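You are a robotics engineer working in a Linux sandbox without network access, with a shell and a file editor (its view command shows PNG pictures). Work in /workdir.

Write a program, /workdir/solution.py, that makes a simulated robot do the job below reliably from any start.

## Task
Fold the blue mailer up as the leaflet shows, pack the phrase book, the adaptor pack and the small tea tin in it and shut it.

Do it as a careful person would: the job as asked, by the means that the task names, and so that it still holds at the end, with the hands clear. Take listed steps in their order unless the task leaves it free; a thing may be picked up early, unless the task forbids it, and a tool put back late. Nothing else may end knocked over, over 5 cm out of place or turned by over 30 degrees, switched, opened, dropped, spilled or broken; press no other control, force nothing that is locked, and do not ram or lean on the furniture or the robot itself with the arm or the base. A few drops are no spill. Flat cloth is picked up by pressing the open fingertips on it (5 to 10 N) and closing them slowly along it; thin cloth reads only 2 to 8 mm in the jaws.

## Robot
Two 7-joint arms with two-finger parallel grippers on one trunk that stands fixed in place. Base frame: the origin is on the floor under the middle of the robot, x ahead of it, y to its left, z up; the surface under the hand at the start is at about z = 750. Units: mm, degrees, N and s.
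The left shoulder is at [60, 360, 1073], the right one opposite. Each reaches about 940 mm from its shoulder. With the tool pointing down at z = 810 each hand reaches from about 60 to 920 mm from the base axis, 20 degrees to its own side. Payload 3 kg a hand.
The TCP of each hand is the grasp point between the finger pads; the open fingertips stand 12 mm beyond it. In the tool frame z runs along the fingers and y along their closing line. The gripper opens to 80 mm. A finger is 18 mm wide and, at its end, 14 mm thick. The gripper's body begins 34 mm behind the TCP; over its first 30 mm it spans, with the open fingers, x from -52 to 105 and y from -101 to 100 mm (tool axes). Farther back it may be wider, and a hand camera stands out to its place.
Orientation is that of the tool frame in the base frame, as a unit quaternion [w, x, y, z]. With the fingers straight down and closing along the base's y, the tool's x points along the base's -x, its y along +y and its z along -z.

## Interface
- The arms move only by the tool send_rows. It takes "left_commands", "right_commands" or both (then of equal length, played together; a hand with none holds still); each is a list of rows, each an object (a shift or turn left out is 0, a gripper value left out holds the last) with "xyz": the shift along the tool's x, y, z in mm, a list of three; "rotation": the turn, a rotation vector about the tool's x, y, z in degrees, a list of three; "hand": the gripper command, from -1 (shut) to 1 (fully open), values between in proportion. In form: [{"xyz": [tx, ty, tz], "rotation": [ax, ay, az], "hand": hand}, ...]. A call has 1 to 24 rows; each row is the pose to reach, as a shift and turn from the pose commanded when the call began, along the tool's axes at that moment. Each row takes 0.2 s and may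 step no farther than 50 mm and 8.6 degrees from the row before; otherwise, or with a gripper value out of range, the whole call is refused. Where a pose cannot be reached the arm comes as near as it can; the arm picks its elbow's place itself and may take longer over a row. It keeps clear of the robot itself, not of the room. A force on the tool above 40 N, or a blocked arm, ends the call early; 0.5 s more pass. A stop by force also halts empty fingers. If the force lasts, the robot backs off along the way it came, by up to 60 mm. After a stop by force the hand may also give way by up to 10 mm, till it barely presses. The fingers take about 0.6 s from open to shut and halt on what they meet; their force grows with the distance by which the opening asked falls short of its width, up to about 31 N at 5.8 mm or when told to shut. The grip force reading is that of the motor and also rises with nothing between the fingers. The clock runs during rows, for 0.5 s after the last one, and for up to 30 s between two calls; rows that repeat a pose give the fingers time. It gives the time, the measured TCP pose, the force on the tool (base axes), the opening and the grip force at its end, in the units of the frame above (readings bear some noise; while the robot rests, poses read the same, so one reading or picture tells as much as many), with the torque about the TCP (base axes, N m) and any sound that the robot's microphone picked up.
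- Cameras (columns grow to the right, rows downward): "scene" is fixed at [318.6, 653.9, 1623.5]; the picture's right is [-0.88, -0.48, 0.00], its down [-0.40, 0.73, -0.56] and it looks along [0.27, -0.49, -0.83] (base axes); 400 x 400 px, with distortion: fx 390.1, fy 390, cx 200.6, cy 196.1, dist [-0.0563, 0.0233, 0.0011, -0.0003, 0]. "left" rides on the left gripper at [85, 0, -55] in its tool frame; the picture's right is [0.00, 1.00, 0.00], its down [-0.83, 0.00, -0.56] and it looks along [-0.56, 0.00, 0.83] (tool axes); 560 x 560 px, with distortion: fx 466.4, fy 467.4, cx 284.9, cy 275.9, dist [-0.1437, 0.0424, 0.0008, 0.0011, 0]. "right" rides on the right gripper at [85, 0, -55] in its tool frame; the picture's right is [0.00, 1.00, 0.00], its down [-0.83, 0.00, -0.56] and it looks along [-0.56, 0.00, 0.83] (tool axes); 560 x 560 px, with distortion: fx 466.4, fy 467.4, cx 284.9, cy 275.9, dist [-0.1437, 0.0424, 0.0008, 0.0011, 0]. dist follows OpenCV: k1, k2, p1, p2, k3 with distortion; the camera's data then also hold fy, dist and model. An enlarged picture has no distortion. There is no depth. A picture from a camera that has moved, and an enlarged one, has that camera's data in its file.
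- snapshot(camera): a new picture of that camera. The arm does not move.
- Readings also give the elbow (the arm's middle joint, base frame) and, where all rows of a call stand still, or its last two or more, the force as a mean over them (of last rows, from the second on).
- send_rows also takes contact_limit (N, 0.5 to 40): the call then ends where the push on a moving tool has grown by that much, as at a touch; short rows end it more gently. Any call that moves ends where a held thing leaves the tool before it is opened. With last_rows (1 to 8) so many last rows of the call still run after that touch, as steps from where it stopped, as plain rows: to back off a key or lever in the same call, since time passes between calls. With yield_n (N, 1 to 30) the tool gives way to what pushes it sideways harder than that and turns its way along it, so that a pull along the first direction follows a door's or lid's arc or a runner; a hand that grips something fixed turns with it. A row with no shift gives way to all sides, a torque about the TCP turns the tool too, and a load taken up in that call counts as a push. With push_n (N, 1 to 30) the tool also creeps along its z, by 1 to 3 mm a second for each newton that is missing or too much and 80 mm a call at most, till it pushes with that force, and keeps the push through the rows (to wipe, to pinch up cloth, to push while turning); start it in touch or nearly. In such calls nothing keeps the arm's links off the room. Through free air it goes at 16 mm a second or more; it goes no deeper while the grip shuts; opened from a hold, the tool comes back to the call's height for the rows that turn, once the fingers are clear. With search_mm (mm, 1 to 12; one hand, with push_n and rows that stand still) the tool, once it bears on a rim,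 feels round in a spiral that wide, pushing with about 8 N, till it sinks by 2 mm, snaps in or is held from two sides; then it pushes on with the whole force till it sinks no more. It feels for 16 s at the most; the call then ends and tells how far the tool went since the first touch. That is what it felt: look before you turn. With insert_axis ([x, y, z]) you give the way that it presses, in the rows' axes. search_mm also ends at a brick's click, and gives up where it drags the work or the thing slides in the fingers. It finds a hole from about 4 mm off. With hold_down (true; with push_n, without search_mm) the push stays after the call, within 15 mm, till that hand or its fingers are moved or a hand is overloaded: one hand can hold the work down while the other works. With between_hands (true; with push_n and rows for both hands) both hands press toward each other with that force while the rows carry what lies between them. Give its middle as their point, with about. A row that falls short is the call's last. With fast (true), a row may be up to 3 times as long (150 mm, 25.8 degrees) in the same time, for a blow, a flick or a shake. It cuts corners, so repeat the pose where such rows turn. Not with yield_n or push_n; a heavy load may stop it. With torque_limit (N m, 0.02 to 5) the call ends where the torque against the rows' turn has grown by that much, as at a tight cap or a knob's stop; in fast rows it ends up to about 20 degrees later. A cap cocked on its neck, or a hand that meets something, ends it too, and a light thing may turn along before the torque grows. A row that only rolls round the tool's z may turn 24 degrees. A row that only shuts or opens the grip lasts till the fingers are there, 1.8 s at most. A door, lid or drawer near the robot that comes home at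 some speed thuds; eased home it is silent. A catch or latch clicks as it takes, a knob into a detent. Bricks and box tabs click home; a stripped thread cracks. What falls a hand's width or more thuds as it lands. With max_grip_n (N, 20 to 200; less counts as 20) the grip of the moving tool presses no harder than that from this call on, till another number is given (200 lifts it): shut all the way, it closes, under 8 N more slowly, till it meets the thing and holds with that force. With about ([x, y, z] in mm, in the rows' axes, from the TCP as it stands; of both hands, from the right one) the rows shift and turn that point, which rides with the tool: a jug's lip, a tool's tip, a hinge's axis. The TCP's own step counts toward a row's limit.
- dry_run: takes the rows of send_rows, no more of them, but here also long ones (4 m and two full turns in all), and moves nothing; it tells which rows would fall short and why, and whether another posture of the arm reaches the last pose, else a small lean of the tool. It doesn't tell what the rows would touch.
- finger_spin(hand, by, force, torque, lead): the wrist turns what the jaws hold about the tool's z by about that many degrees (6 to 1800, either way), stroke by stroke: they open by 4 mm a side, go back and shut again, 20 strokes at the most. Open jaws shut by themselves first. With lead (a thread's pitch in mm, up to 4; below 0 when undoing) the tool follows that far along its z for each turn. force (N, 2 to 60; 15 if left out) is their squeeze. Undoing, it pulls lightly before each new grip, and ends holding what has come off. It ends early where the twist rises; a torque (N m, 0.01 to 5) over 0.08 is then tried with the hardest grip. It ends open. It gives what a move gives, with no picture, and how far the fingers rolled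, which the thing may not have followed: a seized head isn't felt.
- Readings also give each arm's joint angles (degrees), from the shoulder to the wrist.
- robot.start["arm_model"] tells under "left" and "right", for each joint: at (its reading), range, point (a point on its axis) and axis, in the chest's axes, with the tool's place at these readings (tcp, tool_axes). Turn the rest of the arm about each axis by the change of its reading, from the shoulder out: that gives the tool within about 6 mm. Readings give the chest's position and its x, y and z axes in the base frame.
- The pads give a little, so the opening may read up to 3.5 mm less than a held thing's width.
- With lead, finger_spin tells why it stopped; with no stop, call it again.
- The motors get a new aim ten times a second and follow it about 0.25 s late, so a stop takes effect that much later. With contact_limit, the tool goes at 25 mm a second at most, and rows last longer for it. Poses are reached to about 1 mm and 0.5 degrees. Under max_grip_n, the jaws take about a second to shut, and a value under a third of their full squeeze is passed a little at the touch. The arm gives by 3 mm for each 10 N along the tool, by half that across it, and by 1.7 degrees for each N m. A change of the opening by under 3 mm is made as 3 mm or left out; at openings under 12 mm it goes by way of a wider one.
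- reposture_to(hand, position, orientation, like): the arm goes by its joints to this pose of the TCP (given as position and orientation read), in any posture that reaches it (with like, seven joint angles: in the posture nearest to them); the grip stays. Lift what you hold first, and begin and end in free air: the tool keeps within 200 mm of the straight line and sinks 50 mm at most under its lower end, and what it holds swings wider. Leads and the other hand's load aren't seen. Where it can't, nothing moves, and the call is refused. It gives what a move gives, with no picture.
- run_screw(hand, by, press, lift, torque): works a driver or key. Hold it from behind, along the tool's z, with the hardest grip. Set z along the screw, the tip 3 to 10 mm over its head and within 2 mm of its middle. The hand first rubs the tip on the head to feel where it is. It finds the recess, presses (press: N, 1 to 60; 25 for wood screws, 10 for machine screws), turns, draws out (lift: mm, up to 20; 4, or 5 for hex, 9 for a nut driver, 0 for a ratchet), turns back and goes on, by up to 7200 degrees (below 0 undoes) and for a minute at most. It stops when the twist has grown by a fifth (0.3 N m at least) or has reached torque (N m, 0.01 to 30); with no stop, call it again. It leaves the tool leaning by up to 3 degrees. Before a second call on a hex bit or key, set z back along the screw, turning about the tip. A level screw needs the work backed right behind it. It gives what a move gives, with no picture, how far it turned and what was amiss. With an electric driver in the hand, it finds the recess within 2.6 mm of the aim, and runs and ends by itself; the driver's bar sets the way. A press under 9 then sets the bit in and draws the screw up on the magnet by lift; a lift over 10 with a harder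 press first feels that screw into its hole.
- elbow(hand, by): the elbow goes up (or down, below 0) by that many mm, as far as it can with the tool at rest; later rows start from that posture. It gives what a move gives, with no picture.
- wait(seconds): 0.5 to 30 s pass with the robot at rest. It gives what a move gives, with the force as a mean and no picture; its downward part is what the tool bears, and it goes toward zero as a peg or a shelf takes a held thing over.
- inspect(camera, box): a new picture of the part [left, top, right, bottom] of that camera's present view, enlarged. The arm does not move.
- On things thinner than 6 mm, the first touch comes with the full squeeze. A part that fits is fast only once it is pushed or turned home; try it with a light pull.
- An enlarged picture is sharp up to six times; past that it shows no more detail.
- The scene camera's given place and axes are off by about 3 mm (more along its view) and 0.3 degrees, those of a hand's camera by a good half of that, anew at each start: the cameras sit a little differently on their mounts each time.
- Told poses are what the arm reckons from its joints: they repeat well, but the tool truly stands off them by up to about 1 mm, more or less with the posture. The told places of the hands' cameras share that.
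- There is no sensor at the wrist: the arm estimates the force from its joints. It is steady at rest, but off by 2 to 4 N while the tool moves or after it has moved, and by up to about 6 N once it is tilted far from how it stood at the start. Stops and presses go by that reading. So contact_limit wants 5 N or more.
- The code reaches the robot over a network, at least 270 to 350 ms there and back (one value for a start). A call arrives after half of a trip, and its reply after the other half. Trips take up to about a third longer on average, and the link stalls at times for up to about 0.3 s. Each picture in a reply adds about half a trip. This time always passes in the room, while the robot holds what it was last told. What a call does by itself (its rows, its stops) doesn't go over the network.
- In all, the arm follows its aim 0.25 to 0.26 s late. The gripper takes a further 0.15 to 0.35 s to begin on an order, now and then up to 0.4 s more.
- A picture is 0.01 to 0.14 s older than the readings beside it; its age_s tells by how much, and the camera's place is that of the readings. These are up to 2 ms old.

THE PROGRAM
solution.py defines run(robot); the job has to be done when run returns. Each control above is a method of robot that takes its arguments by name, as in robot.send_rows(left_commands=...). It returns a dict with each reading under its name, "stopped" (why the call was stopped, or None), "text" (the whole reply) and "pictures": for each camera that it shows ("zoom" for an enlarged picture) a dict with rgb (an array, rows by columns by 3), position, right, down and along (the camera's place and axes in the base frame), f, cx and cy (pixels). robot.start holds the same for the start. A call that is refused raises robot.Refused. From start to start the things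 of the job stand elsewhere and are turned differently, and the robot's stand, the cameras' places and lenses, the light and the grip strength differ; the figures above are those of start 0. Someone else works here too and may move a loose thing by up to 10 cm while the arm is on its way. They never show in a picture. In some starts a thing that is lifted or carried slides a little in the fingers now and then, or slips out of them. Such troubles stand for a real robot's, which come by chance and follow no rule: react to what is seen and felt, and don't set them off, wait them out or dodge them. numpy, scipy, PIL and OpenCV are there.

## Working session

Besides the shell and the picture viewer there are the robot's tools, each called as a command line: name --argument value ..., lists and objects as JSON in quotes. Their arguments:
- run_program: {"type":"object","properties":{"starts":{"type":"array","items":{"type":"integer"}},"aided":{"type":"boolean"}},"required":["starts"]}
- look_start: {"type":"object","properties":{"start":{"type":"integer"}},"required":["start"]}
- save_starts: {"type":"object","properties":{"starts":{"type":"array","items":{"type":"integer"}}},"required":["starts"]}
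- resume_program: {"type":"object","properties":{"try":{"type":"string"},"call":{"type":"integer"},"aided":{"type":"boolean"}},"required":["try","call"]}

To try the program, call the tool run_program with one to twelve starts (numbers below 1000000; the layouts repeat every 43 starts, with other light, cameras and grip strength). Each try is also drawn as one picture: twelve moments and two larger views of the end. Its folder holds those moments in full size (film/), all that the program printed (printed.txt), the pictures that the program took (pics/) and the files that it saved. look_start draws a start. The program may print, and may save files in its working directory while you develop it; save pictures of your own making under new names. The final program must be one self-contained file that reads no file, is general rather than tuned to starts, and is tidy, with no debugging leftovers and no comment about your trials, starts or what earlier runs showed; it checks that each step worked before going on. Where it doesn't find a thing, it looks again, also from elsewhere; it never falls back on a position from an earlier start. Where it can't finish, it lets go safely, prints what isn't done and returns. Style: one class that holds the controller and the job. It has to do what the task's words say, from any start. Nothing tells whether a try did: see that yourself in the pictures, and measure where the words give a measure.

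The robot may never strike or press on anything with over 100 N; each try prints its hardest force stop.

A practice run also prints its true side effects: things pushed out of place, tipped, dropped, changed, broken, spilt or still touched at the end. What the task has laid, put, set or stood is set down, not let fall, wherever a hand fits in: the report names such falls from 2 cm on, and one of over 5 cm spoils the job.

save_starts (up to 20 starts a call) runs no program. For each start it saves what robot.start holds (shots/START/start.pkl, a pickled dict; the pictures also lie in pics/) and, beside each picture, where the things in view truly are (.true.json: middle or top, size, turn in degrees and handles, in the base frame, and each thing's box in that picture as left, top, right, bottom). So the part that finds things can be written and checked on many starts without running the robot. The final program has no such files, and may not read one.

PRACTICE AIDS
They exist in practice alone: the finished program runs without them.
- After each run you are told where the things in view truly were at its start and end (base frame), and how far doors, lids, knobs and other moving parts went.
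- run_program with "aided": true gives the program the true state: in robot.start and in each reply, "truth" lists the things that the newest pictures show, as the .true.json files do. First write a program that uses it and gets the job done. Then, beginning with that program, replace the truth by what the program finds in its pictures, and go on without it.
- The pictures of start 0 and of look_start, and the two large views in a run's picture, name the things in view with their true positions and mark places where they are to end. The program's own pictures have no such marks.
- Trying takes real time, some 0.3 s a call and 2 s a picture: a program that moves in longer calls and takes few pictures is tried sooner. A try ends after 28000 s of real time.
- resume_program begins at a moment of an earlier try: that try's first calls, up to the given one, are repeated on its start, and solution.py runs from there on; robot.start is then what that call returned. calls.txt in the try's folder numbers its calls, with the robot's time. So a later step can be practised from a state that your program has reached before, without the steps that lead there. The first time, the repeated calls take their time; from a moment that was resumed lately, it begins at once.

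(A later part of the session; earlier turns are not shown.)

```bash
        self.move('right', pose(angle, 0, (0, -12, 0)), pose(angle, tilt, width=20), step=15)
        self.pinch('right', 'back ear')
        self.move('right', pose((angle + 90) / 2, tilt / 2, (0, 0, -1)), pose(90, 0, (0, 0, -2)),
                  pose(90, 0, (0, 0, -6)), step=2.5)
        self.expect({'back': 90, 'front': 84})

    def turn_round(self):
        """Turn the mailer by its front wall till its sides face the hands."""
        self.park('left')
        self.clamp('right', 45, 5)
        start, way = dict(self.state), []
        goal = {'x': self.work_x, 'y': WORK_Y, 'yaw': -90}
        for f in (1 - cos(sweep(0, 180, 24))) / 2:
            self.state.update({key: start[key] + (goal[key] - start[key]) * f for key in goal})
            way.append(self.shifted(self.on_front_wall(45, self.state['front'], 5), 0, 0, -0.5))
        self.move('right', way[0], step=2)
        self.move('right', *way[1:])
        self.let_go('right')
        self.expect({'front': 85, 'back': 80})
        self.look('left', 'right')

E
cat > src/f_fold.py <<'E'
    # ------------------------------------------------------------------ walls

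    def point(self, panel, x, y):
        """Where a point of the flat blank is now, in the mailer's frame."""
        R, t = (part[list(PANELS).index(panel)] for part in self.frames({**self.state, 'x': 0, 'y': 0, 'yaw': 0}))
        return R @ vec(x, y, HALF) + t - TABLE * Z

    def lift_edge(self, hand, root, out, R, face, width, arc):
        """Lift a flat flap by the friction of a finger's outer face, pressed against its edge.

        The arc lists the face's reach from the root and its height; it starts inside the edge.
        """
        def pose(reach, height):
            return self.at(root + out * reach + Z * height, R, face, width)

        def height():
            p, axes, _ = self.measured(hand)
            return (p + axes @ vec(*face))[2] - TABLE

        beside = arc[0][0] + 15
        self.hover(hand, pose(beside, 80), pose(beside, 8))
        self.move(hand, pose(beside, 2), pose(beside, -1.5), step=1.5)
        level = height() + 0.7
        asked = level
        for _ in range(3):
            self.move(hand, pose(beside - 3, asked))
            if abs(level - height()) < 0.35:
                break
            asked += level - height()
        self.move(hand, pose(arc[0][0], asked), step=3)
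        self.move(hand, *(pose(reach, asked + rise) for reach, rise in arc[1:]))
        self.wait(1)
        return pose

    def lift_front(self):
        self.pin('left', -25, 12, 22, 20)
        arc = [(51 * cos(a), 51 * sin(a) + min(a / 10, 1) * 1.5) for a in np.linspace(0, 60, 16)]
        pose = self.lift_edge('right', vec(-25, -56.5, 0), -Y, aim(180, 0, 1.5), (0, 32 + FINGER, 12), 64, arc)
        self.expect({'front': 26})
        self.move('right', pose(36, 56), pose(66, 66), pose(90, 120))
        self.look('right')

    def fold_front(self):
        """Push the lifted front wall over far enough that it springs back to nearly upright."""
        self.pin('left', -25, 12, 22, 20)
        R = aim(-90, 22)

        def pose(angle):
            contact = vec(45, -56.5, HALF) + (57 if angle < 68 else 43) * rising(180 - angle)
            contact += 1.5 * rising(270 - angle)
            pose = self.at(contact, R, (-8.5, 0, np.interp(angle, (68, 135), (9, 11))))
            room = (pose.p + pose.R @ vec(9, 0, 12))[2] - TABLE - 3
            return self.drawn_back(pose, -min(12, room)) if angle < 68 else pose

        first = min(self.state['front'] - 4, 60)
        self.hover('right', self.shifted(pose(first), 0, -40, 80), self.shifted(pose(first), 0, -15, 25), width=0)
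        self.expect({'front': 78})
        self.move('right', self.shifted(pose(first), 0, -10, 0), *map(pose, np.linspace(first, 137, 24)))
        self.wait(3)
        self.move('right', *map(pose, np.linspace(130, 70, 5)), self.at((45, -120, 100), R))
        self.look('right')

    def pin_for_back(self, y):
        if self.holding['left']:
            self.let_go('left')
            self.move('left', self.viewpoint(self.at((0, 140, 0), np.eye(3), TCP).p, 90))
        self.pin('right', 0, y, 10, 22, focus=(0, 140, 0))

    def lift_lid(self):
        """Lift the far edge of the tuck, so that the jaws can get round it."""
        self.pin_for_back(-5)
        arc = []
        for lid in np.linspace(0, 42, 20):
            back, tuck = min(lid * 0.5, 4), min(lid * 0.37, 9)
            edge = 59 * polar(back) + LID_LENGTH * polar(back + lid) + 53 * polar(back + lid + tuck)
            arc.append(edge * (1 - 5 / np.linalg.norm(edge)))
        pose = self.lift_edge('left', 56.5 * Y, Y, aim(180, 0, -1.5), (0, -FINGER, 12), 0, arc)
        self.expect({'lid': 19})
        self.move('left', *(pose(*arc[i]) for i in (16, 13, 11, 8)), pose(255, 70), pose(260, 130))
        self.look('left', focus=(0, 140, 0))

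    def pull_back_wall(self):
        """Pinch the tuck and pull lid and back wall up by it, kept taut."""
        self.pin_for_back(-5)
        edge = self.point('tuck', 0, 278)

        def pose(point, slope, width=None):
            return self.at(point, aim(180, 0, 90 - slope), TCP, width)

        def taut(angle, slope):
            return pose(vec(0, 56.5, HALF) + 168 * rising(angle) + 40 * rising(slope), slope)

        self.hover('left', pose(edge + 110 * rising(55), 45), pose(edge + 45 * rising(45), 45, 36))
        self.move('left', pose(edge + 4 * rising(135) - 14 * rising(45), 45), step=15)
        self.pinch('left', 'tuck')
        self.expect({'back': 37, 'lid': 20, 'tuck': -10})
        self.move('left', taut(14, 45), taut(30, 30), taut(45, 32), step=12)
        self.move('left', taut(55, 38), taut(65, 45), taut(75, 52), taut(87, 58), step=15)
        self.wait(2)
        self.move('left', taut(75, 52), taut(65, 48), taut(55, 45), step=20)
        self.grip('left', 24)
        self.move('left', self.drawn_back(self.target['left'], 70))
        self.look('left', focus=(0, 140, 0))

    def behind_wall(self, end, y, z):
        """Shut fingers, leaning outward, with their tip at a point outside the front or back wall."""
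        return self.at((0, end * y, z), aim(90 * end, 35), (-8.5, 0, 11), 0)

    def fold_back(self):
        """Reach under the lid and push the back wall over."""
        self.pin_for_back(-33)

        def pose(angle):
            contact = vec(56.5, HALF) + 59 * polar(angle) + HALF * polar(angle - 90) - 10 * polar(max(angle, 55))
            return self.behind_wall(1, *contact)

        first = min(self.state['back'], 70) - 2
        self.hover('left', self.behind_wall(1, 300, 150), self.behind_wall(1, 270, 35))
        self.expect({'back': 72, 'lid': -13, 'tuck': 0})
        self.move('left', self.behind_wall(1, 125, 26), pose(first), step=15)
        self.move('left', *map(pose, sweep(first, 138, 22)))
        self.wait(3)
        self.move('left', *map(pose, (125, 110, 95, 80)), self.behind_wall(1, 110, 45), step=20)
        self.move('left', self.behind_wall(1, 220, 45), self.behind_wall(1, 280, 170))
        self.let_go('right')
        self.look('left', 'right', focus=(0, 70, 0))

    def set_walls(self):
        """Squeeze front and back wall far over between the hands, so that both stay upright."""
        def pose(end, angle, shift=(0, 0)):
            return self.behind_wall(end, *(vec(56.5, HALF) + 46 * polar(angle) + HALF * polar(angle - 90) + shift))

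        def both(angles):
            return {'left': [pose(1, a) for a in angles], 'right': [pose(-1, a) for a in angles]}

        self.hover('right', pose(-1, 70, (30, 70)), pose(-1, 70, (15, 0)))
        self.hover('left', self.behind_wall(1, 280, 170), self.behind_wall(1, 220, 45), pose(1, 60, (30, 0)))
        self.expect({'front': 85, 'back': 83, 'lid': -14})
        self.move_both(both((68, 75, 82, 90, 98, 106, 114, 120, 125, 130, 134, 138, 140.5, 143, 145.5, 148)), step=12)
        self.wait(8)
        self.move_both(both((135, 120, 105, 95, 85, 70)))
        self.move_both({'left': [self.behind_wall(1, 220, 45), self.behind_wall(1, 280, 170)],
                        'right': [pose(-1, 70, (30, 10)), pose(-1, 70, (60, 100))]})
        self.look('left', 'right', focus=(0, 70, 0))

    # ------------------------------------------------------------------ ears and side walls

    def clamp_against(self, hand):
        """Let the other hand hold the box, on its own side, while this one works."""
        other = OTHER[hand]
        if self.holding[other] != ('front', 65 * SIDES[other]):
            self.let_go(other)
            self.let_go(hand)
            self.look('left', 'right')
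            self.clamp(other, 65 * SIDES[other], 25 if other == 'right' else 28)
            self.look(hand)

    def fold_ear(self, hand, wall):
        """Sweep an ear round, well past square, with one finger."""
        self.clamp_against(hand)
        s, back, slope = SIDES[hand], wall == 'back', self.state[wall]
        end = 1 if back else -1
        up, inward = vec(0, end * cos(slope), sin(slope)), vec(0, -end * sin(slope), cos(slope))

        def pose(angle, shift=(0, 0, 0)):
            along, push = s * X * cos(angle) + inward * sin(angle), inward * cos(angle) - s * X * sin(angle)
            if back:
                R = aim(-90 + s * np.interp(angle, (0, 100), (90, 0)), np.interp(angle, (0, 40, 100), (28, 22, 12)),
                        s * np.interp(angle, (0, 40, 90), (4, 0, -13)))
                width, reach = np.interp(angle, (0, 70), (60, 22)), np.interp(angle, (0, 60), (42, 38))
                finger, size = (0, -s * (width + FINGER) / 2, 8), (8, FINGER / 2, 4)
            else:
                R, width, reach, finger, size = aim(-90, 0, -s * 13), 0, 38, (0, 0, 8), (8, FINGER, 4)
            contact = vec(s * 90, end * 56.5, HALF) + 28 * up + reach * along + shift
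            return self.at(contact - push * (HALF + abs(R.T @ push) @ size), R, finger, width)

        if back:
            self.hover(hand, pose(-14, (s * 70, -30, 90)), pose(-14, (s * 45, 0, 20)))
        else:
            self.hover(hand, pose(-14, (0, 0, 90)), pose(-14, (0, 0, 50)))
        self.move(hand, pose(-14), step=15)
        self.expect({f'{hand} {wall} ear': 86})
        self.move(hand, *map(pose, sweep(-14, 141, 16)))
        self.wait(6)
        self.move(hand, *map(pose, sweep(141, 70, 5)), pose(70, (0, -10, 50)), pose(70, (s * 20, -20, 110)))
        self.look(hand)

    def lift_side(self, hand):
        """Curl the flat side up by its outer edge, so that a finger fits under it."""
        self.clamp_against(hand)
        s, arc = SIDES[hand], []
        for curl in [*np.linspace(0, 30, 9), *sweep(30, 70, 8)]:
            wall = min(curl * 0.4, 8)
            edge = 59 * polar(wall) + 7 * polar(wall + curl / 2) + 56 * polar(wall + curl)
            arc.append(edge * (1 - 4 / np.linalg.norm(edge)))
        pose = self.lift_edge(hand, s * 93 * X, s * X, aim(-90, 0, -s * 1.5), (0, s * FINGER, 12), 0, arc)
        self.state[f'{hand} top'] = 10
        self.expect({f'{hand} inner': 10})
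        self.move(hand, *(pose(*arc[i]) for i in (13, 10, 7)), pose(147, 45), pose(150, 110))
        self.look(hand)

    def roll_side(self, hand):
        """Raise the outer wall, roll the inner one over the ears and press its tabs into the slots."""
        if hand == 'left':
            self.hold_back_wall()
            self.look(hand)
        else:
            self.clamp_against(hand)
        s = SIDES[hand]

        def pose(point, tilt, tip, width):
            return self.at((s * point[0], -5, point[1]), aim(-90, 0, -s * tilt), (0, s * tip, 12), width)

        def under(wall, curl, width, reach=44):
            point = vec(93, HALF) + 59 * polar(wall) + 7 * polar(wall + curl / 2) + 56 * polar(wall + curl)
            point += HALF * polar(wall + curl - 90) - (56 - reach) * polar(max(wall + curl, 75))
            point[1] = max(point[1], 3 + (2 * FINGER + width) * sin(15))
            return pose(point, 15, width / 2 + FINGER, width)

        def astride(x, z, tilt, width):
            return pose((x, z), tilt, -width / 2, width)

        def upright(z):
            return self.at((s * 89.7, -5, z), aim(-90))

        wall = np.clip(self.state[f'{hand} wall'], 0, 39)
        curl = min(self.state[f'{hand} top'] + self.state[f'{hand} inner'], 45)
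        first = under(wall, curl, 0)
        self.hover(hand, self.shifted(first, s * 25, 0, 90), self.shifted(first, s * 14, 0, 15))
        self.move(hand, self.shifted(first, s * 14, 0, 0), first, step=10)
        self.state[f'{hand} top'] = 88
        self.expect({f'{hand} wall': 90, f'{hand} inner': 92})
        self.move(hand, *(under(a, np.interp(a, (wall, 40), (curl, 45)), 0) for a in sweep(wall, 50, 7)),
                  *(under(a, 45, 10 * i) for i, a in enumerate(sweep(50, 90, 6))))
        self.move(hand, under(90, 50, 56, 36), *(under(90, a, 62, 36) for a in (56, 64, 72, 80, 85)))
        self.move(hand, *(astride(x, 48, 15, width) for x, width in
                          ((122, 57), (117, 52), (112, 47), (107, 42), (102, 38), (99, 34))))
        self.move(hand, astride(96, 42, 15, 32), step=3)
        self.move(hand, astride(95, 30, 10, 30), astride(95, 21, 5, 26), astride(95, 21, 0, 18), upright(21), step=5)
        self.grip(hand, 0)
        self.grip(hand, 0, force=20)
        self.heard = ''
        self.move(hand, upright(9), step=1.5)
        self.move(hand, upright(20), step=3)
        self.grip(hand, 24)
        self.move(hand, upright(72))
        self.grip(hand, 0)
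        self.move(hand, upright(62), upright(53), step=2)
        self.move(hand, upright(120))
        self.look(hand)
        if 'click' in self.heard and self.state[f'{hand} wall'] > 80:
            self.locked.add(hand)
            self.state.update({f'{hand} {part}': 90 for part in ('wall', 'top', 'inner', 'front ear', 'back ear')})

E
cat > src/g_lid.py <<'E'
    # ------------------------------------------------------------------ lid

    def roll_wing(self, hand):
        """Pinch a wing of the lid and roll it inward about its crease."""
        if hand == 'right':
            self.clamp_against(hand)
        else:
            self.clamp_for_lid()
        s, lid = SIDES[hand], self.state['back'] + self.state['lid']

        def pose(angle):
            along = s * X * cos(angle) + rising(lid + 90) * sin(angle)
            R = tool_axes(-rising(lid) * cos(25) - along * sin(25), along * cos(25) - rising(lid) * sin(25))
            return self.at(LID_HINGE + s * 82 * X + 80 * rising(lid) + 34 * along, R, TCP)

        first = self.state[f'{hand} wing']
        self.hover(hand, self.drawn_back(pose(first), 70), width=40)
        self.move(hand, pose(first), step=15)
        self.pinch(hand, 'wing')
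        self.expect({f'{hand} wing': 64, 'lid': self.state['lid']})
        self.move(hand, *map(pose, sweep(first, 112, 20)))
        self.wait(4)
        self.move(hand, *map(pose, sweep(112, 70, 6)))
        self.grip(hand, 20)
        self.move(hand, self.drawn_back(pose(70), 110))
        self.look(hand, focus=(0, 50, 30))

    def clamp_for_lid(self):
        if self.holding['right'] != ('front', 42):
            self.let_go('right')
            self.let_go('left')
            self.look('left', 'right')
            self.clamp('right', 42, 12)
            self.look('left', focus=(0, 50, 30))

    def roll_tuck(self):
        """Pinch the tuck and fold it far over, letting the lid lean back to make room for the hand."""
        self.clamp_for_lid()

        def pose(lid, tuck, back=0):
            point = LID_HINGE - 50 * X + LID_LENGTH * rising(lid) + (48 + back) * rising(lid + tuck)
            return self.at(point, tool_axes(-rising(lid + tuck), -X), TCP)

        lid, tuck = self.state['back'] + self.state['lid'], self.state['tuck']
        self.hover('left', pose(lid, tuck + 20, 60), width=50)
        self.move('left', pose(lid, tuck + 8, 20), pose(lid, tuck), step=15)
        self.pinch('left', 'tuck')
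        self.expect({'lid': -30, 'tuck': 71})
        stations = np.array([(lid, tuck), (60, max(tuck, 50)), (40, 95), (22, 123)])
        self.move('left', *(pose(*angles) for a, b in zip(stations, stations[1:]) for angles in sweep(a, b, 8)))
        self.wait(5)
        self.move('left', *(pose(*angles) for angles in sweep(stations[-1], (75, 72), 11)))
        self.wait(2)
        self.grip('left', 20)
        self.move('left', pose(75, 72, 50), self.shifted(pose(75, 72, 50), -60, 0, 40))
        self.look('left', focus=(0, 50, 30))

    def beside_lid(self, hand, lid, depth, width, gap=0):
        """Jaws from the side, one finger behind the lid and one in front of its wing."""
        s, along, inward = SIDES[hand], rising(lid), rising(lid + 90)
        middle = -s * X * cos(17) + inward * sin(17)
        across = inward * cos(17) + s * X * sin(17)
        R = tool_axes(middle * sin(72) - along * cos(72), -along * sin(72) - middle * cos(72))
        point = LID_HINGE + s * (82 - depth) * X + 68 * along - inward * (HALF + gap) + across * width / 2
        return self.at(point, R, TIP, width)

    def set_wings(self):
        """Fold both wings till they stay square, and swing the lid forward by them."""
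        self.let_go('right')
        self.look('left', 'right', focus=(0, 50, 30))
        lid = self.state['back'] + self.state['lid']

        def both(stations, down=0):
            return {hand: [self.shifted(self.beside_lid(hand, *station), 0, 0, -down) for station in stations]
                    for hand in SIDES}

        def outside(hand, lid):
            s, pose = SIDES[hand], self.beside_lid(hand, lid, -45, 40, 6)
            high = Pose(self.shifted(pose, s * 40, -20, 110).p, self.at(TCP, aim(90 - 90 * s, 30)).R, 40)
            return [high, self.shifted(pose, s * 20, 0, 50), pose]

        for hand in SIDES:
            self.hover(hand, *outside(hand, lid))
        self.expect({'left wing': 95, 'right wing': 95, 'lid': 22})
        self.move_both(both([(lid, depth, 40, 6) for depth in np.linspace(-40, 28, 12)]))
        self.move_both(both([(lid, 28, width, gap) for width, gap in ((36, 4), (32, 2), (28, 1), (24, 0), (20, 0),
                                                                      (16, 0), (16, 0))]))
        self.move_both(both([(angle, 28, 16) for angle in sweep(lid, 138, 18)], down=3))
        self.wait(4)
        self.move_both(both([(angle, 28, 16) for angle in sweep(138, 114, 6)], down=1))
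        self.move_both(both([(114, *station) for station in ((28, 24, 1), (28, 30, 3), (10, 32, 4), (-45, 32, 6))]),
                       step=10)
        self.move_both({hand: outside(hand, 114)[1::-1] for hand in SIDES})
        self.look('left', 'right', focus=(0, 20, 30))

    def astride_tuck(self, lid, tuck):
        """Jaws round the tuck's crease: one fingertip on the tuck, the other on or above the lid."""
        half = (180 - tuck) / 2
        width = 56 * sin(half) + CARD * cos(half)
        pointing = max(lid + 180 - half, 270)
        point = LID_HINGE + LID_LENGTH * rising(lid) + 28 * rising(lid + tuck) + HALF * rising(lid + tuck - 90)
        return self.over_lid(point + rising(pointing + 90) * width / 2, pointing, width)

    def over_lid(self, point, pointing, width):
        down = rising(pointing)
        return self.at(point, tool_axes(down * sin(80) - X * cos(80), X * sin(80) + down * cos(80)), TIP, width)

    def shut(self):
        """Steer the tuck in behind the front wall and press the lid home; the left hand backs the box."""
        lid, tuck = min(self.state['back'] + self.state['lid'], 134), self.state['tuck']

        def backstop(gap, z):
            return self.at((-15, 58 + gap, z), aim(90, 36), (-8.5, 0, 11), 60)

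        def pressing(lid, width, half):
            pointing = lid + 180 - half
            point = LID_HINGE + (LID_LENGTH - 28) * rising(lid) + HALF * rising(lid - 90)
            return self.over_lid(point - rising(pointing + 90) * width / 2, pointing, width)

        self.park('right')
        self.hover('left', self.at((-150, 130, 200), aim(150, 30)), backstop(40, 120), backstop(10, 40))
        self.holding['left'] = 'behind'
        self.move('left', backstop(0.5, 40), step=3)
        first = self.astride_tuck(lid, tuck)
        self.hover('right', self.shifted(first, 0, 0, 90), self.shifted(first, 0, 0, 15))
        self.expect({'lid': 90, 'tuck': 88})
        stations = np.array([(lid, tuck), (136, 88), (140, 122), (165, 122)])
        self.move('right', first, step=4)
        for a, b in zip(stations, stations[1:]):
            self.move('right', *(self.astride_tuck(*angles) for angles in sweep(a, b, 10)))
        self.move('right', *(pressing(165, *jaws) for jaws in sweep((30, 29), (42, 66), 7)))
        self.move('right', *(pressing(angle, 42, min(angle - 100, 78)) for angle in sweep(165, 187, 8)))
        self.move('right', self.shifted(self.target['right'], 0, 0, 90))
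        self.let_go('left')
        self.move('left', self.at((-150, 130, 200), aim(150, 30)))
        self.look('left', 'right')

E
cat > src/h_pack.py <<'E'
E
cat > src/y_run.py <<'E'
    # ------------------------------------------------------------------ the job

    def back_off(self):
        """After trouble: free both hands, whatever they touch."""
        for hand in SIDES:
            for _ in range(2):
                try:
                    self.settle(hand)
                    self.let_go(hand, anyhow=True)
                    pose = self.measured(hand)
                    self.move(hand, Pose(vec(*pose.p[:2], max(pose.p[2], TABLE + 200)), pose.R))
                    self.park(hand)
                    break
                except (RuntimeError, self.robot.Refused):
                    continue

    def ensure(self, goal, done, step, tries=4):
        """Repeat a step till its result shows; tell whether it did."""
        for _ in range(tries):
            try:
                if self.troubled:
                    self.troubled = False
                    self.back_off()
                    self.look_again()
                if done():
                    return True
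                step()
            except (RuntimeError, self.robot.Refused) as trouble:
                print(f'{goal}: {trouble}')
                self.troubled = True
        return not self.troubled and done()

    def look_again(self):
        if any(self.state[key] for key in JOINTS):
            self.unsure = self.loose_joints()
            self.look('left', 'right')
        else:
            self.find_blank()

    def goals(self):
        """The job in its order: each goal, how to tell that it is reached, and the step toward it."""
        angle = self.state

        def at_work_place():
            return np.hypot(angle['x'] - self.work_x, angle['y'] - WORK_Y) < 14 and abs(angle['yaw']) < 6

        def survey():
            self.park('right')
            self.find_blank()
            self.choose_work_place()

        yield 'find the blank', lambda: self.work_x is not None, survey
        yield 'bring the blank to the work place', at_work_place, self.drag, 12
        yield 'check the cameras', lambda: self.mount_doubt < 1, self.calibrate
        yield 'lift the front wall', lambda: angle['front'] > 15, self.lift_front
        yield 'fold the front wall', lambda: angle['front'] > 60, self.fold_front
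        yield 'lift the lid', lambda: self.point('tuck', 0, 278)[2] > 35, self.lift_lid
        yield 'pull the back wall up', lambda: angle['back'] > 25, self.pull_back_wall
        yield 'fold the back wall', lambda: angle['back'] > 58, self.fold_back
        yield 'stand both walls upright', lambda: angle['front'] > 82, self.set_walls
        yield 'turn the mailer', lambda: abs(angle['yaw'] + 90) < 8, self.turn_round
        for hand, walls in (('left', ('front', 'back')), ('right', ('back', 'front'))):
            for wall in walls:
                yield (f'fold the {hand} {wall} ear', lambda: angle[f'{hand} {wall} ear'] > 65,
                       lambda: self.fold_ear(hand, wall))
            yield (f'lift the {hand} side', lambda: self.point(f'{hand} inner', 215 * SIDES[hand], 0)[2] > 14,
                   lambda: self.lift_side(hand))
            yield f'lock the {hand} side', lambda: hand in self.locked, lambda: self.roll_side(hand)
        for hand in ('right', 'left'):
            yield f'fold the {hand} wing', lambda: angle[f'{hand} wing'] > 48, lambda: self.roll_wing(hand)
        yield 'fold the tuck', lambda: angle['tuck'] > 55, self.roll_tuck
        yield ('set the wings', lambda: min(angle['left wing'], angle['right wing']) > 87 and angle['lid'] > 8,
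               self.set_wings)
        yield 'shut the lid', lambda: angle['lid'] > 85, self.shut

    def run(self):
        for goal in self.goals():
            if not self.ensure(*goal):
                print(f'Not done: could not {goal[0]}, nor do what follows it.')
                break
        else:
            print('The mailer is folded, packed and shut.')
        self.back_off()


def run(robot):
    MailerJob(robot).run()
E
sed -i "s/        self.work_x = None/        self.work_x = None\n        self.troubled = False/" src/b_motion.py
cat > tmp/dry.py <<'E'
"""offline check of src/: clearances (hand-hand, table, panels) and reach.  args: X=465 only=(names) draw=((func,line),..)"""
import sys,pickle,glob; sys.path.insert(0,'/workdir/tmp')
import numpy as np, geo, kin, caps
from scipy.spatial.transform import Rotation as Rot
kw={a.split('=')[0]:eval(a.split('=',1)[1]) for a in sys.argv[1:]}
src=''.join(open(f).read() for f in sorted(glob.glob('/workdir/src/[a-y]_*.py'))); LINES=src.split('\n')
G={}; exec(compile(src,'sol','exec'),G); J=G['MailerJob']
st=pickle.load(open('/workdir/shots/18/start.pkl','rb'))
NAME={'front':'fw','back':'bw','lid':'l','tuck':'tf',**{f'{h} {a}':h[0]+b for h in('left','right') for a,b in (('front ear','fe'),('back ear','be'),('wall','ow'),('top','wt'),('inner','iw'),('wing','lw'))}}
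class Fake:
    Refused=KeyError
    def __init__(s):
        s.arm={h:kin.Arm(st,h) for h in ('left','right')}; s.q={h:s.arm[h].q0.copy() for h in s.arm}; s.gf={h:0 for h in s.arm}
        q=lambda v:Rot.from_quat([*v[1:],v[0]]).as_matrix()
        s.P={h:[np.array(st[h+'_position']),q(st[h+'_orientation']),80.] for h in s.arm}; s.start=s.rd(); s.t=0; s.n=0; s.ims=[]; s.Q={}; s.on=True
    def rd(s):
        L={'stopped':None,'text':'heard click'}
        for h,(p,R,w) in s.P.items():
            x,y,z,q=Rot.from_matrix(R).as_quat(); L.update({h+'_position':list(p),h+'_orientation':[q,x,y,z],h+'_width':max(w,2.6),h+'_wrist_force':[0,0,0],h+'_grasp_force':20*(w<1),h+'_elbow':[0,0,0]})
        return L
    def send_rows(s,left_commands=None,right_commands=None,**k):
        rows={h:r for h,r in (('left',left_commands),('right',right_commands)) if r}; P0={h:list(s.P[h]) for h in rows}; c=s.c; W={}
        f=sys._getframe(1); chain=[]
        while f and f.f_code.co_name not in('ensure','run'):
            if f.f_code.co_name not in('move','move_both','hover','grip','pinch','<lambda>','look_'): chain.append((f.f_code.co_name,f.f_lineno))
            f=f.f_back
        show=not kw.get('only') or any(n in kw['only'] for n,_ in chain)
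        def note(k,v,j):
            if k not in W or v<W[k][0]: W[k]=(v,j)
        n=len(next(iter(rows.values()))); s.t+=.85+.2*n; s.n+=1; now={NAME[k]:c.state[k] for k in NAME}
        moving={NAME[k] for k in c.unsure if abs(now[NAME[k]]-s.Q.get(NAME[k],0))>3} if chain[0][0]!='look' else set()
        for _ in range(4): moving|={k for k,v in geo.PAN.items() if v[0] in moving}
        o,M=c.place()
        for j in range(n):
            for h,r in rows.items():
                p,R,w=P0[h]; r=r[j]; s.P[h]=[p+R@np.array(r['xyz']),R@G['rotation'](np.array(r['rotation'])),(r['hand']+1)*40 if 'hand' in r else s.P[h][2]]
                s.q[h],e=s.arm[h].ik(*s.P[h][:2],s.q[h],it=25); lim=s.arm[h].lim; m=np.degrees(np.minimum(s.q[h]-lim[:,0],lim[:,1]-s.q[h]))
                if e>2: note(h[0]+'REACH',-e,j)
                if m.min()<4: note(h[0]+'J%d'%(m.argmin()+1),m.min(),j)
            if not show: continue
            d,a_,b_=caps.gap(s.q['left'],s.q['right'])
            if d<kw.get('arm',30): note('ARM '+a_+'/'+b_,d,j)
            H=[(M.T@(p-o),M.T@R,w) for p,R,w in s.P.values()]
            for k_,d in geo.clear(now,H,16).items():
                own=k_[2][:2]!='o.'
                if own and (d>kw.get('lim',5) or k_[2] in moving or 'lr'[k_[0]] not in [h[0] for h in rows] or chain[0][0] in('drag','turn_round')): continue
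                if own and k_[1][:3] in('tip','mid','up+','up-') and (d>-1.5 or chain[0][0] in ('pin','lift_edge')) and chain[0][0] not in('look','park') and not kw.get('tips'): continue
                note('lr'[k_[0]]+'.'+k_[1]+'/'+k_[2],d,j)
        if W and show: print('<'.join(f'{a}:{b}' for a,b in chain),' '.join(f'{k}:{v:.0f}@{j}' for k,(v,j) in sorted(W.items())))
        if chain[0][1] in kw.get('draw',()): s.ims.append(geo.draw({**now,**kw.get('q',{})},H,**kw.get('view',{})))
        return s.rd()
    def wait(s,seconds): s.t+=seconds+.35; return s.rd()
    def elbow(s,hand,by):
        a=s.arm[hand]; q=s.q[hand]
        for _ in range(60):
            t,Q,P,Z=a.fk(q); n=np.linalg.svd(np.r_[np.cross(Z,t-P).T/300,Z.T])[2][-1]; g=(a.fk(q+.01*n)[2][3,2]-P[3,2])/.01
            q2,e=a.ik(*s.P[hand][:2],q+n*np.clip(g/600,-.08,.08),it=5)
            if e<1: q=q2
        s.q[hand]=q; return s.rd()
    def reposture_to(s,hand,position,orientation,like):
        s.P[hand][:2]=np.array(position),Rot.from_quat([*orientation[1:],orientation[0]]).as_matrix()
        s.q[hand],e=s.arm[hand].ik(*s.P[hand][:2],np.radians(like),it=200); s.t+=2; return s.rd()
F=Fake()
class Dry(J):
    def picture(s,h): F.t+=.5; return None
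    def fit(s,views,start,*a,**k): F.Q={NAME[k]:s.state[k] for k in NAME}; return dict(start),1
    def refit(s,views): return (dict(s.state) if s.state['x'] else {**s.state,**dict(zip(('x','y','yaw'),kw.get('at',(560,50,-100))))}),1
    def choose_work_place(s): s.work_x=kw.get('X',465)
    def find_item(s,name,*a,**k): return None
c=F.c=Dry(F)
if 'hook' in kw: exec(open(kw['hook']).read())
c.run(); print('time %.0f calls %d'%(F.t,F.n))
if F.ims: geo.cv2.imwrite('/workdir/tmp/o.png',np.hstack(F.ims))
E
time python tmp/dry.py 2>&1 | cut -c1-260
```

```text
pin:636<lift_front:731 l.cam/l:3@3
lift the front wall: the mailer is not where the finger holds it
let_go:589<back_off:1095 l.cam/l:3@0 l.tip+/floor:-7@0 l.tip+/table:-14@0 l.tip-/floor:-6@0 l.tip-/table:-7@0
pin:636<lift_front:731 l.cam/l:3@3
lift the front wall: the mailer is not where the finger holds it
let_go:589<back_off:1095 l.cam/l:3@0 l.tip+/floor:-7@0 l.tip+/table:-14@0 l.tip-/floor:-6@0 l.tip-/table:-7@0
pin:636<lift_front:731 l.cam/l:3@3
lift the front wall: the mailer is not where the finger holds it
let_go:589<back_off:1095 l.cam/l:3@0 l.tip+/floor:-7@0 l.tip+/table:-14@0 l.tip-/floor:-6@0 l.tip-/table:-7@0
pin:636<lift_front:731 l.cam/l:3@3
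lift the front wall: the mailer is not where the finger holds it
Not done: could not lift the front wall, nor do what follows it.
let_go:589<back_off:1095 l.cam/l:3@0 l.tip+/floor:-7@0 l.tip+/table:-14@0 l.tip-/floor:-6@0 l.tip-/table:-7@0
time 150 calls 63
real	0m12.635s
user	0m12.313s
sys	0m0.149s
```

```bash
cd /workdir; ls; ls src tmp; wc -l src/*; cat src/a_head.py src/b_motion.py
```

```text
pics
runs
shots
solution.py
src
start0
tmp
src:
a_head.py
b_motion.py
c_vision.py
d_look.py
e_hold.py
f_fold.py
g_lid.py
h_pack.py
y_run.py

tmp:
caps.py
dry.py
e.py
e_lid.py
geo.py
kin.py
lay.py
lib.py
m.png
m_left.png
m_right.png
mk.sh
mos.py
o.png
q.py
sh.py
st.py
vis.py
vt.py
  137 src/a_head.py
  137 src/b_motion.py
  208 src/c_vision.py
   98 src/d_look.py
  115 src/e_hold.py
  254 src/f_fold.py
  137 src/g_lid.py
    0 src/h_pack.py
   87 src/y_run.py
 1173 total
"""Fold the blue mailer, pack the three gifts in it and shut it.

The mailer is kept as a model of hinged panels that is fitted to the hand cameras' pictures
before and after every step. Its frame has the origin on the table under the middle of the floor,
x along the length and y toward the lid. Units are mm, degrees and N.
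"""
from collections import namedtuple

import cv2
import numpy as np
from scipy.spatial.transform import Rotation

TABLE = 750.0
CARD = 2.9
HALF = CARD / 2
FINGER = 14.5
SIDES = {'left': -1, 'right': 1}
OTHER = {'left': 'right', 'right': 'left'}
X, Y, Z = np.eye(3)
TIP = (0, 0, 12)
TCP = (0, 0, 0)
CAMERA_PLACE = np.array([85.0, 0.0, -55.0])
CAMERA_TILT = 34
PIXELS, FOCAL, COARSE = 600, 450.0, 4
LID_HINGE = np.array([0.0, 56.5, 60.4])
LID_LENGTH = 109.5
WORK_Y = 210
REST_JOINTS = {'left': [18, -25, -15, 150, -8, 53, -80], 'right': [27, 8, 21, 117, -3, 56, -41]}

Pose = namedtuple('Pose', 'p R width', defaults=[None])
Panel = namedtuple('Panel', 'parent hinge axis outline')
View = namedtuple('View', 'hand origin axes rgb blue known evidence')


def vec(*values):
    return np.array(values, float)


def sin(angle):
    return np.sin(np.radians(angle))


def cos(angle):
    return np.cos(np.radians(angle))


def polar(angle):
    return vec(cos(angle), sin(angle))


def rising(angle):
    """Direction in the mailer's y-z plane, from +y upward."""
    return vec(0, cos(angle), sin(angle))


def rotation(turn):
    """Matrix of a rotation vector."""
    return cv2.Rodrigues(np.radians(turn))[0]


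def turn_of(R):
    return Rotation.from_matrix(R).as_rotvec(degrees=True)


def aim(camera, lean=0, side=0):
    """Fingers down, the camera toward an azimuth; the hand leans that way, then sideways."""
    return rotation(Z * camera) @ rotation(Y * lean) @ rotation(X * side) @ np.diag([1.0, -1, -1])


def tool_axes(z, x):
    return np.column_stack([x, np.cross(z, x), z])


def sweep(first, last, count):
    """Evenly spaced values after the first, up to the last."""
    return np.linspace(first, last, count + 1)[1:]


def make_panels():
    """The flat blank: every panel with its parent, its crease and its outline."""
    def mirrored(half):
        return half + [(-x, y) for x, y in reversed(half)]

    panels = {
        'floor': Panel(None, None, None, mirrored([(93, -56.5), (93, 56.5)])),
        'front': Panel('floor', -56.5 * Y, -X, mirrored([(91, -114), (91, -56.5)])),
        'back': Panel('floor', 56.5 * Y, X, mirrored([(91, 56.5), (91, 115.5)])),
        'lid': Panel('back', 115.5 * Y, X, mirrored([(83, 115.5), (83, 225)])),
        'tuck': Panel('lid', 225 * Y, X, mirrored(
            [(77.5, 225), (77.5, 256), (75, 266), (70.5, 272), (64, 276), (56, 277.8)])),
    }
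    ear = [(90, 59.5), (138.5, 59.5), (142.5, 63.5), (142.5, 97), (118, 110.7), (90, 112.7)]
    flaps = {
        'front ear': ('front', [(x, -y) for x, y in ear]),
        'back ear': ('back', ear),
        'wall': ('floor', [(93, -58), (152, -58), (152, 58), (93, 58)]),
        'top': ('{} wall', [(152, -53.5), (159, -53.5), (159, 53.5), (152, 53.5)]),
        'inner': ('{} top', [(159, -53.5), (215, -50.5), (215, 50.5), (159, 53.5)]),
        'wing': ('lid', [(82, 118), (100, 124.3), (110, 133.5), (131.5, 163.5), (131.5, 201), (82, 219.5)]),
    }
    for side, s in SIDES.items():
        for name, (parent, outline) in flaps.items():
            panels[f'{side} {name}'] = Panel(parent.format(side), s * outline[0][0] * X, -s * Y,
                                             [(s * x, y) for x, y in outline])
    return panels


def panel_edges(name):
    """Start, end and outward normal of each edge of a panel."""
    corners = np.array(PANELS[name].outline, float)
    for a, b in zip(corners, np.roll(corners, -1, axis=0)):
        out = vec(b[1] - a[1], a[0] - b[0]) / np.linalg.norm(b - a)
        yield a, b, out * np.sign(out @ (a - corners.mean(axis=0)))


def make_rim():
    """Points along all edges: their panel, place, outward normal and whether the edge is cut."""
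    points = []
    for index, name in enumerate(PANELS):
        creases = [p for key, p in PANELS.items() if p.parent and name in (key, p.parent)]
        for a, b, out in panel_edges(name):
            cut = not any(all(abs(np.cross(vec(*end, 0) - p.hinge, p.axis)[2]) < 1.5 for end in (a, b))
                          for p in creases)
            count = int(np.linalg.norm(b - a) / 4)
            points += [(index, vec(*(a + (b - a) * (i + 0.5) / count), HALF), vec(*out, 0), cut)
                       for i in range(count)]
    return [np.array(column) for column in zip(*points)]


PANELS = make_panels()
JOINTS = list(PANELS)[1:]
CORNERS = [np.array([(x, y, HALF) for x, y in panel.outline]) for panel in PANELS.values()]
BOUNDS = [np.array([(*out, -out @ a) for a, _, out in panel_edges(name)]) for name in PANELS]
RIM_PANEL, RIM_POINT, RIM_OUT, RIM_CUT = make_rim()
MOUNT = {hand: [f'{hand} camera {i}' for i in range(6)] for hand in SIDES}


class MailerJob:
    """The controller of both arms and the job that they do."""

    def __init__(self, robot):
        self.robot = robot
        self.reading = robot.start
        self.target = {hand: self.measured(hand) for hand in SIDES}
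        self.state = dict.fromkeys(['x', 'y', 'yaw', *JOINTS, *MOUNT['left'], *MOUNT['right']], 0.0)
        self.unsure = set()
        self.mount_doubt = 2.0
        self.holding = dict.fromkeys(SIDES)
        self.locked = set()
        self.heard = ''
        self.work_x = None
        self.troubled = False

    # ------------------------------------------------------------------ moving

    def measured(self, hand):
        w, x, y, z = self.reading[f'{hand}_orientation']
        return Pose(vec(*self.reading[f'{hand}_position']),
                    Rotation.from_quat([x, y, z, w]).as_matrix(), self.reading[f'{hand}_width'])

    def settle(self, hand):
        """Count the next rows from where the hand really is."""
        self.target[hand] = self.measured(hand)

    def place(self):
        """The mailer's origin and axes in the base frame."""
        return vec(self.state['x'], self.state['y'], TABLE), rotation(Z * self.state['yaw'])

    def at(self, point, R, tip=TIP, width=None):
        """The pose that puts a point of the tool on a point of the mailer's frame."""
        origin, heading = self.place()
        return Pose(origin + heading @ (vec(*point) - R @ vec(*tip)), heading @ R, width)

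    def shifted(self, pose, *shift):
        return pose._replace(p=pose.p + self.place()[1] @ vec(*shift))

    @staticmethod
    def drawn_back(pose, distance):
        return pose._replace(p=pose.p - distance * pose.R[:, 2])

    @staticmethod
    def path(start, goal, step):
        """Poses of the rows from start to goal, which close in slowly on the table."""
        turn = turn_of(start.R.T @ goal.R)
        width = start.width if goal.width is None else goal.width

        def between(f):
            return Pose(start.p + (goal.p - start.p) * f, start.R @ rotation(turn * f),
                        start.width + (width - start.width) * f)

        def height(f):
            p, R, w = between(f)
            return p[2] + 12 * R[2, 2] - 7 * abs(R[2, 0]) - (w / 2 + FINGER) * abs(R[2, 1]) - TABLE

        count = np.ceil(max(1, np.linalg.norm(goal.p - start.p) / step, np.linalg.norm(turn) / 8))
        poses, done = [], 0.0
        while done < 1 - 1e-9:
            ahead, now = min(1.0, done + 1 / count), height(done)
            while height(ahead) < 12 and now - height(ahead) > max(3, 0.6 * (now - 3)):
                ahead = done + (ahead - done) * 0.7
            poses.append(between(ahead))
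            done = ahead
        return [pose if goal.width is not None else pose._replace(width=None) for pose in poses]

    def plan(self, ways, step):
        """For each row, the pose of every hand that moves; the hands pass their waypoints together."""
        last, rows = dict(self.target), []
        for i in range(max(map(len, ways.values()))):
            goals = {hand: way[min(i, len(way) - 1)] for hand, way in ways.items()}
            legs = {hand: self.path(last[hand], goal, step) for hand, goal in goals.items()}
            rows += [{hand: leg[min(k, len(leg) - 1)] for hand, leg in legs.items()}
                     for k in range(max(map(len, legs.values())))]
            for hand, goal in goals.items():
                last[hand] = goal if goal.width is not None else goal._replace(width=last[hand].width)
        return rows

    def row(self, hand, pose):
        p, R, _ = self.target[hand]
        row = {'xyz': (R.T @ (pose.p - p)).tolist(), 'rotation': turn_of(R.T @ pose.R).tolist()}
        if pose.width is not None:
            row['hand'] = float(np.clip(pose.width / 40 - 1, -1, 1))
        return row

    def move_both(self, ways, step=40, **limits):
        """Play the waypoints of one hand or both; raise RuntimeError where a hand is stopped."""
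        rows, restarts = self.plan(ways, step), 0
        while rows:
            batch, rows = rows[:24], rows[24:]
            self.reading = self.robot.send_rows(
                **{f'{hand}_commands': [self.row(hand, poses[hand]) for poses in batch] for hand in ways},
                **limits)
            stopped, text = self.reading['stopped'], self.reading['text']
            self.heard += ''.join(line for line in text.splitlines() if 'heard' in line)
            if stopped and 'held thing left' in stopped and restarts < 4:
                restarts += 1
                rest = batch[int(stopped.split('row ')[1].split()[0]) - 1:] + rows
                for hand in ways:
                    self.settle(hand)
                rows = self.plan({hand: [poses[hand] for poses in rest] for hand in ways}, step)
            elif stopped or 'short by' in text:
                for hand in SIDES:
                    self.settle(hand)
                raise RuntimeError(stopped or 'a pose is out of reach')
            else:
                for hand in ways:
                    widths = [poses[hand].width for poses in batch if poses[hand].width is not None]
                    width = widths[-1] if widths else self.target[hand].width
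                    self.target[hand] = batch[-1][hand]._replace(width=width)

    def move(self, hand, *way, width=None, **options):
        """Move one hand; a width given here is asked from the first row on."""
        if width is not None:
            self.target[hand] = self.target[hand]._replace(width=width)
            way = [pose._replace(width=width) for pose in way]
        self.move_both({hand: way}, **options)

    def hover(self, hand, *way, **options):
        """Move through free air, ready for exact work from there."""
        self.move(hand, *way, **options)
        width = self.target[hand].width
        self.target[hand] = self.measured(hand)._replace(width=width)

    def grip(self, hand, width, force=200):
        self.move(hand, self.target[hand], width=width, max_grip_n=force)
        return self.reading[f'{hand}_width']

    def pinch(self, hand, what):
        """Shut the jaws on one layer of card."""
        if not 1.2 < self.grip(hand, 0) < 5:
            raise RuntimeError(f'the {hand} hand missed the {what}')

    def wait(self, seconds):
        self.reading = self.robot.wait(seconds=seconds)
```

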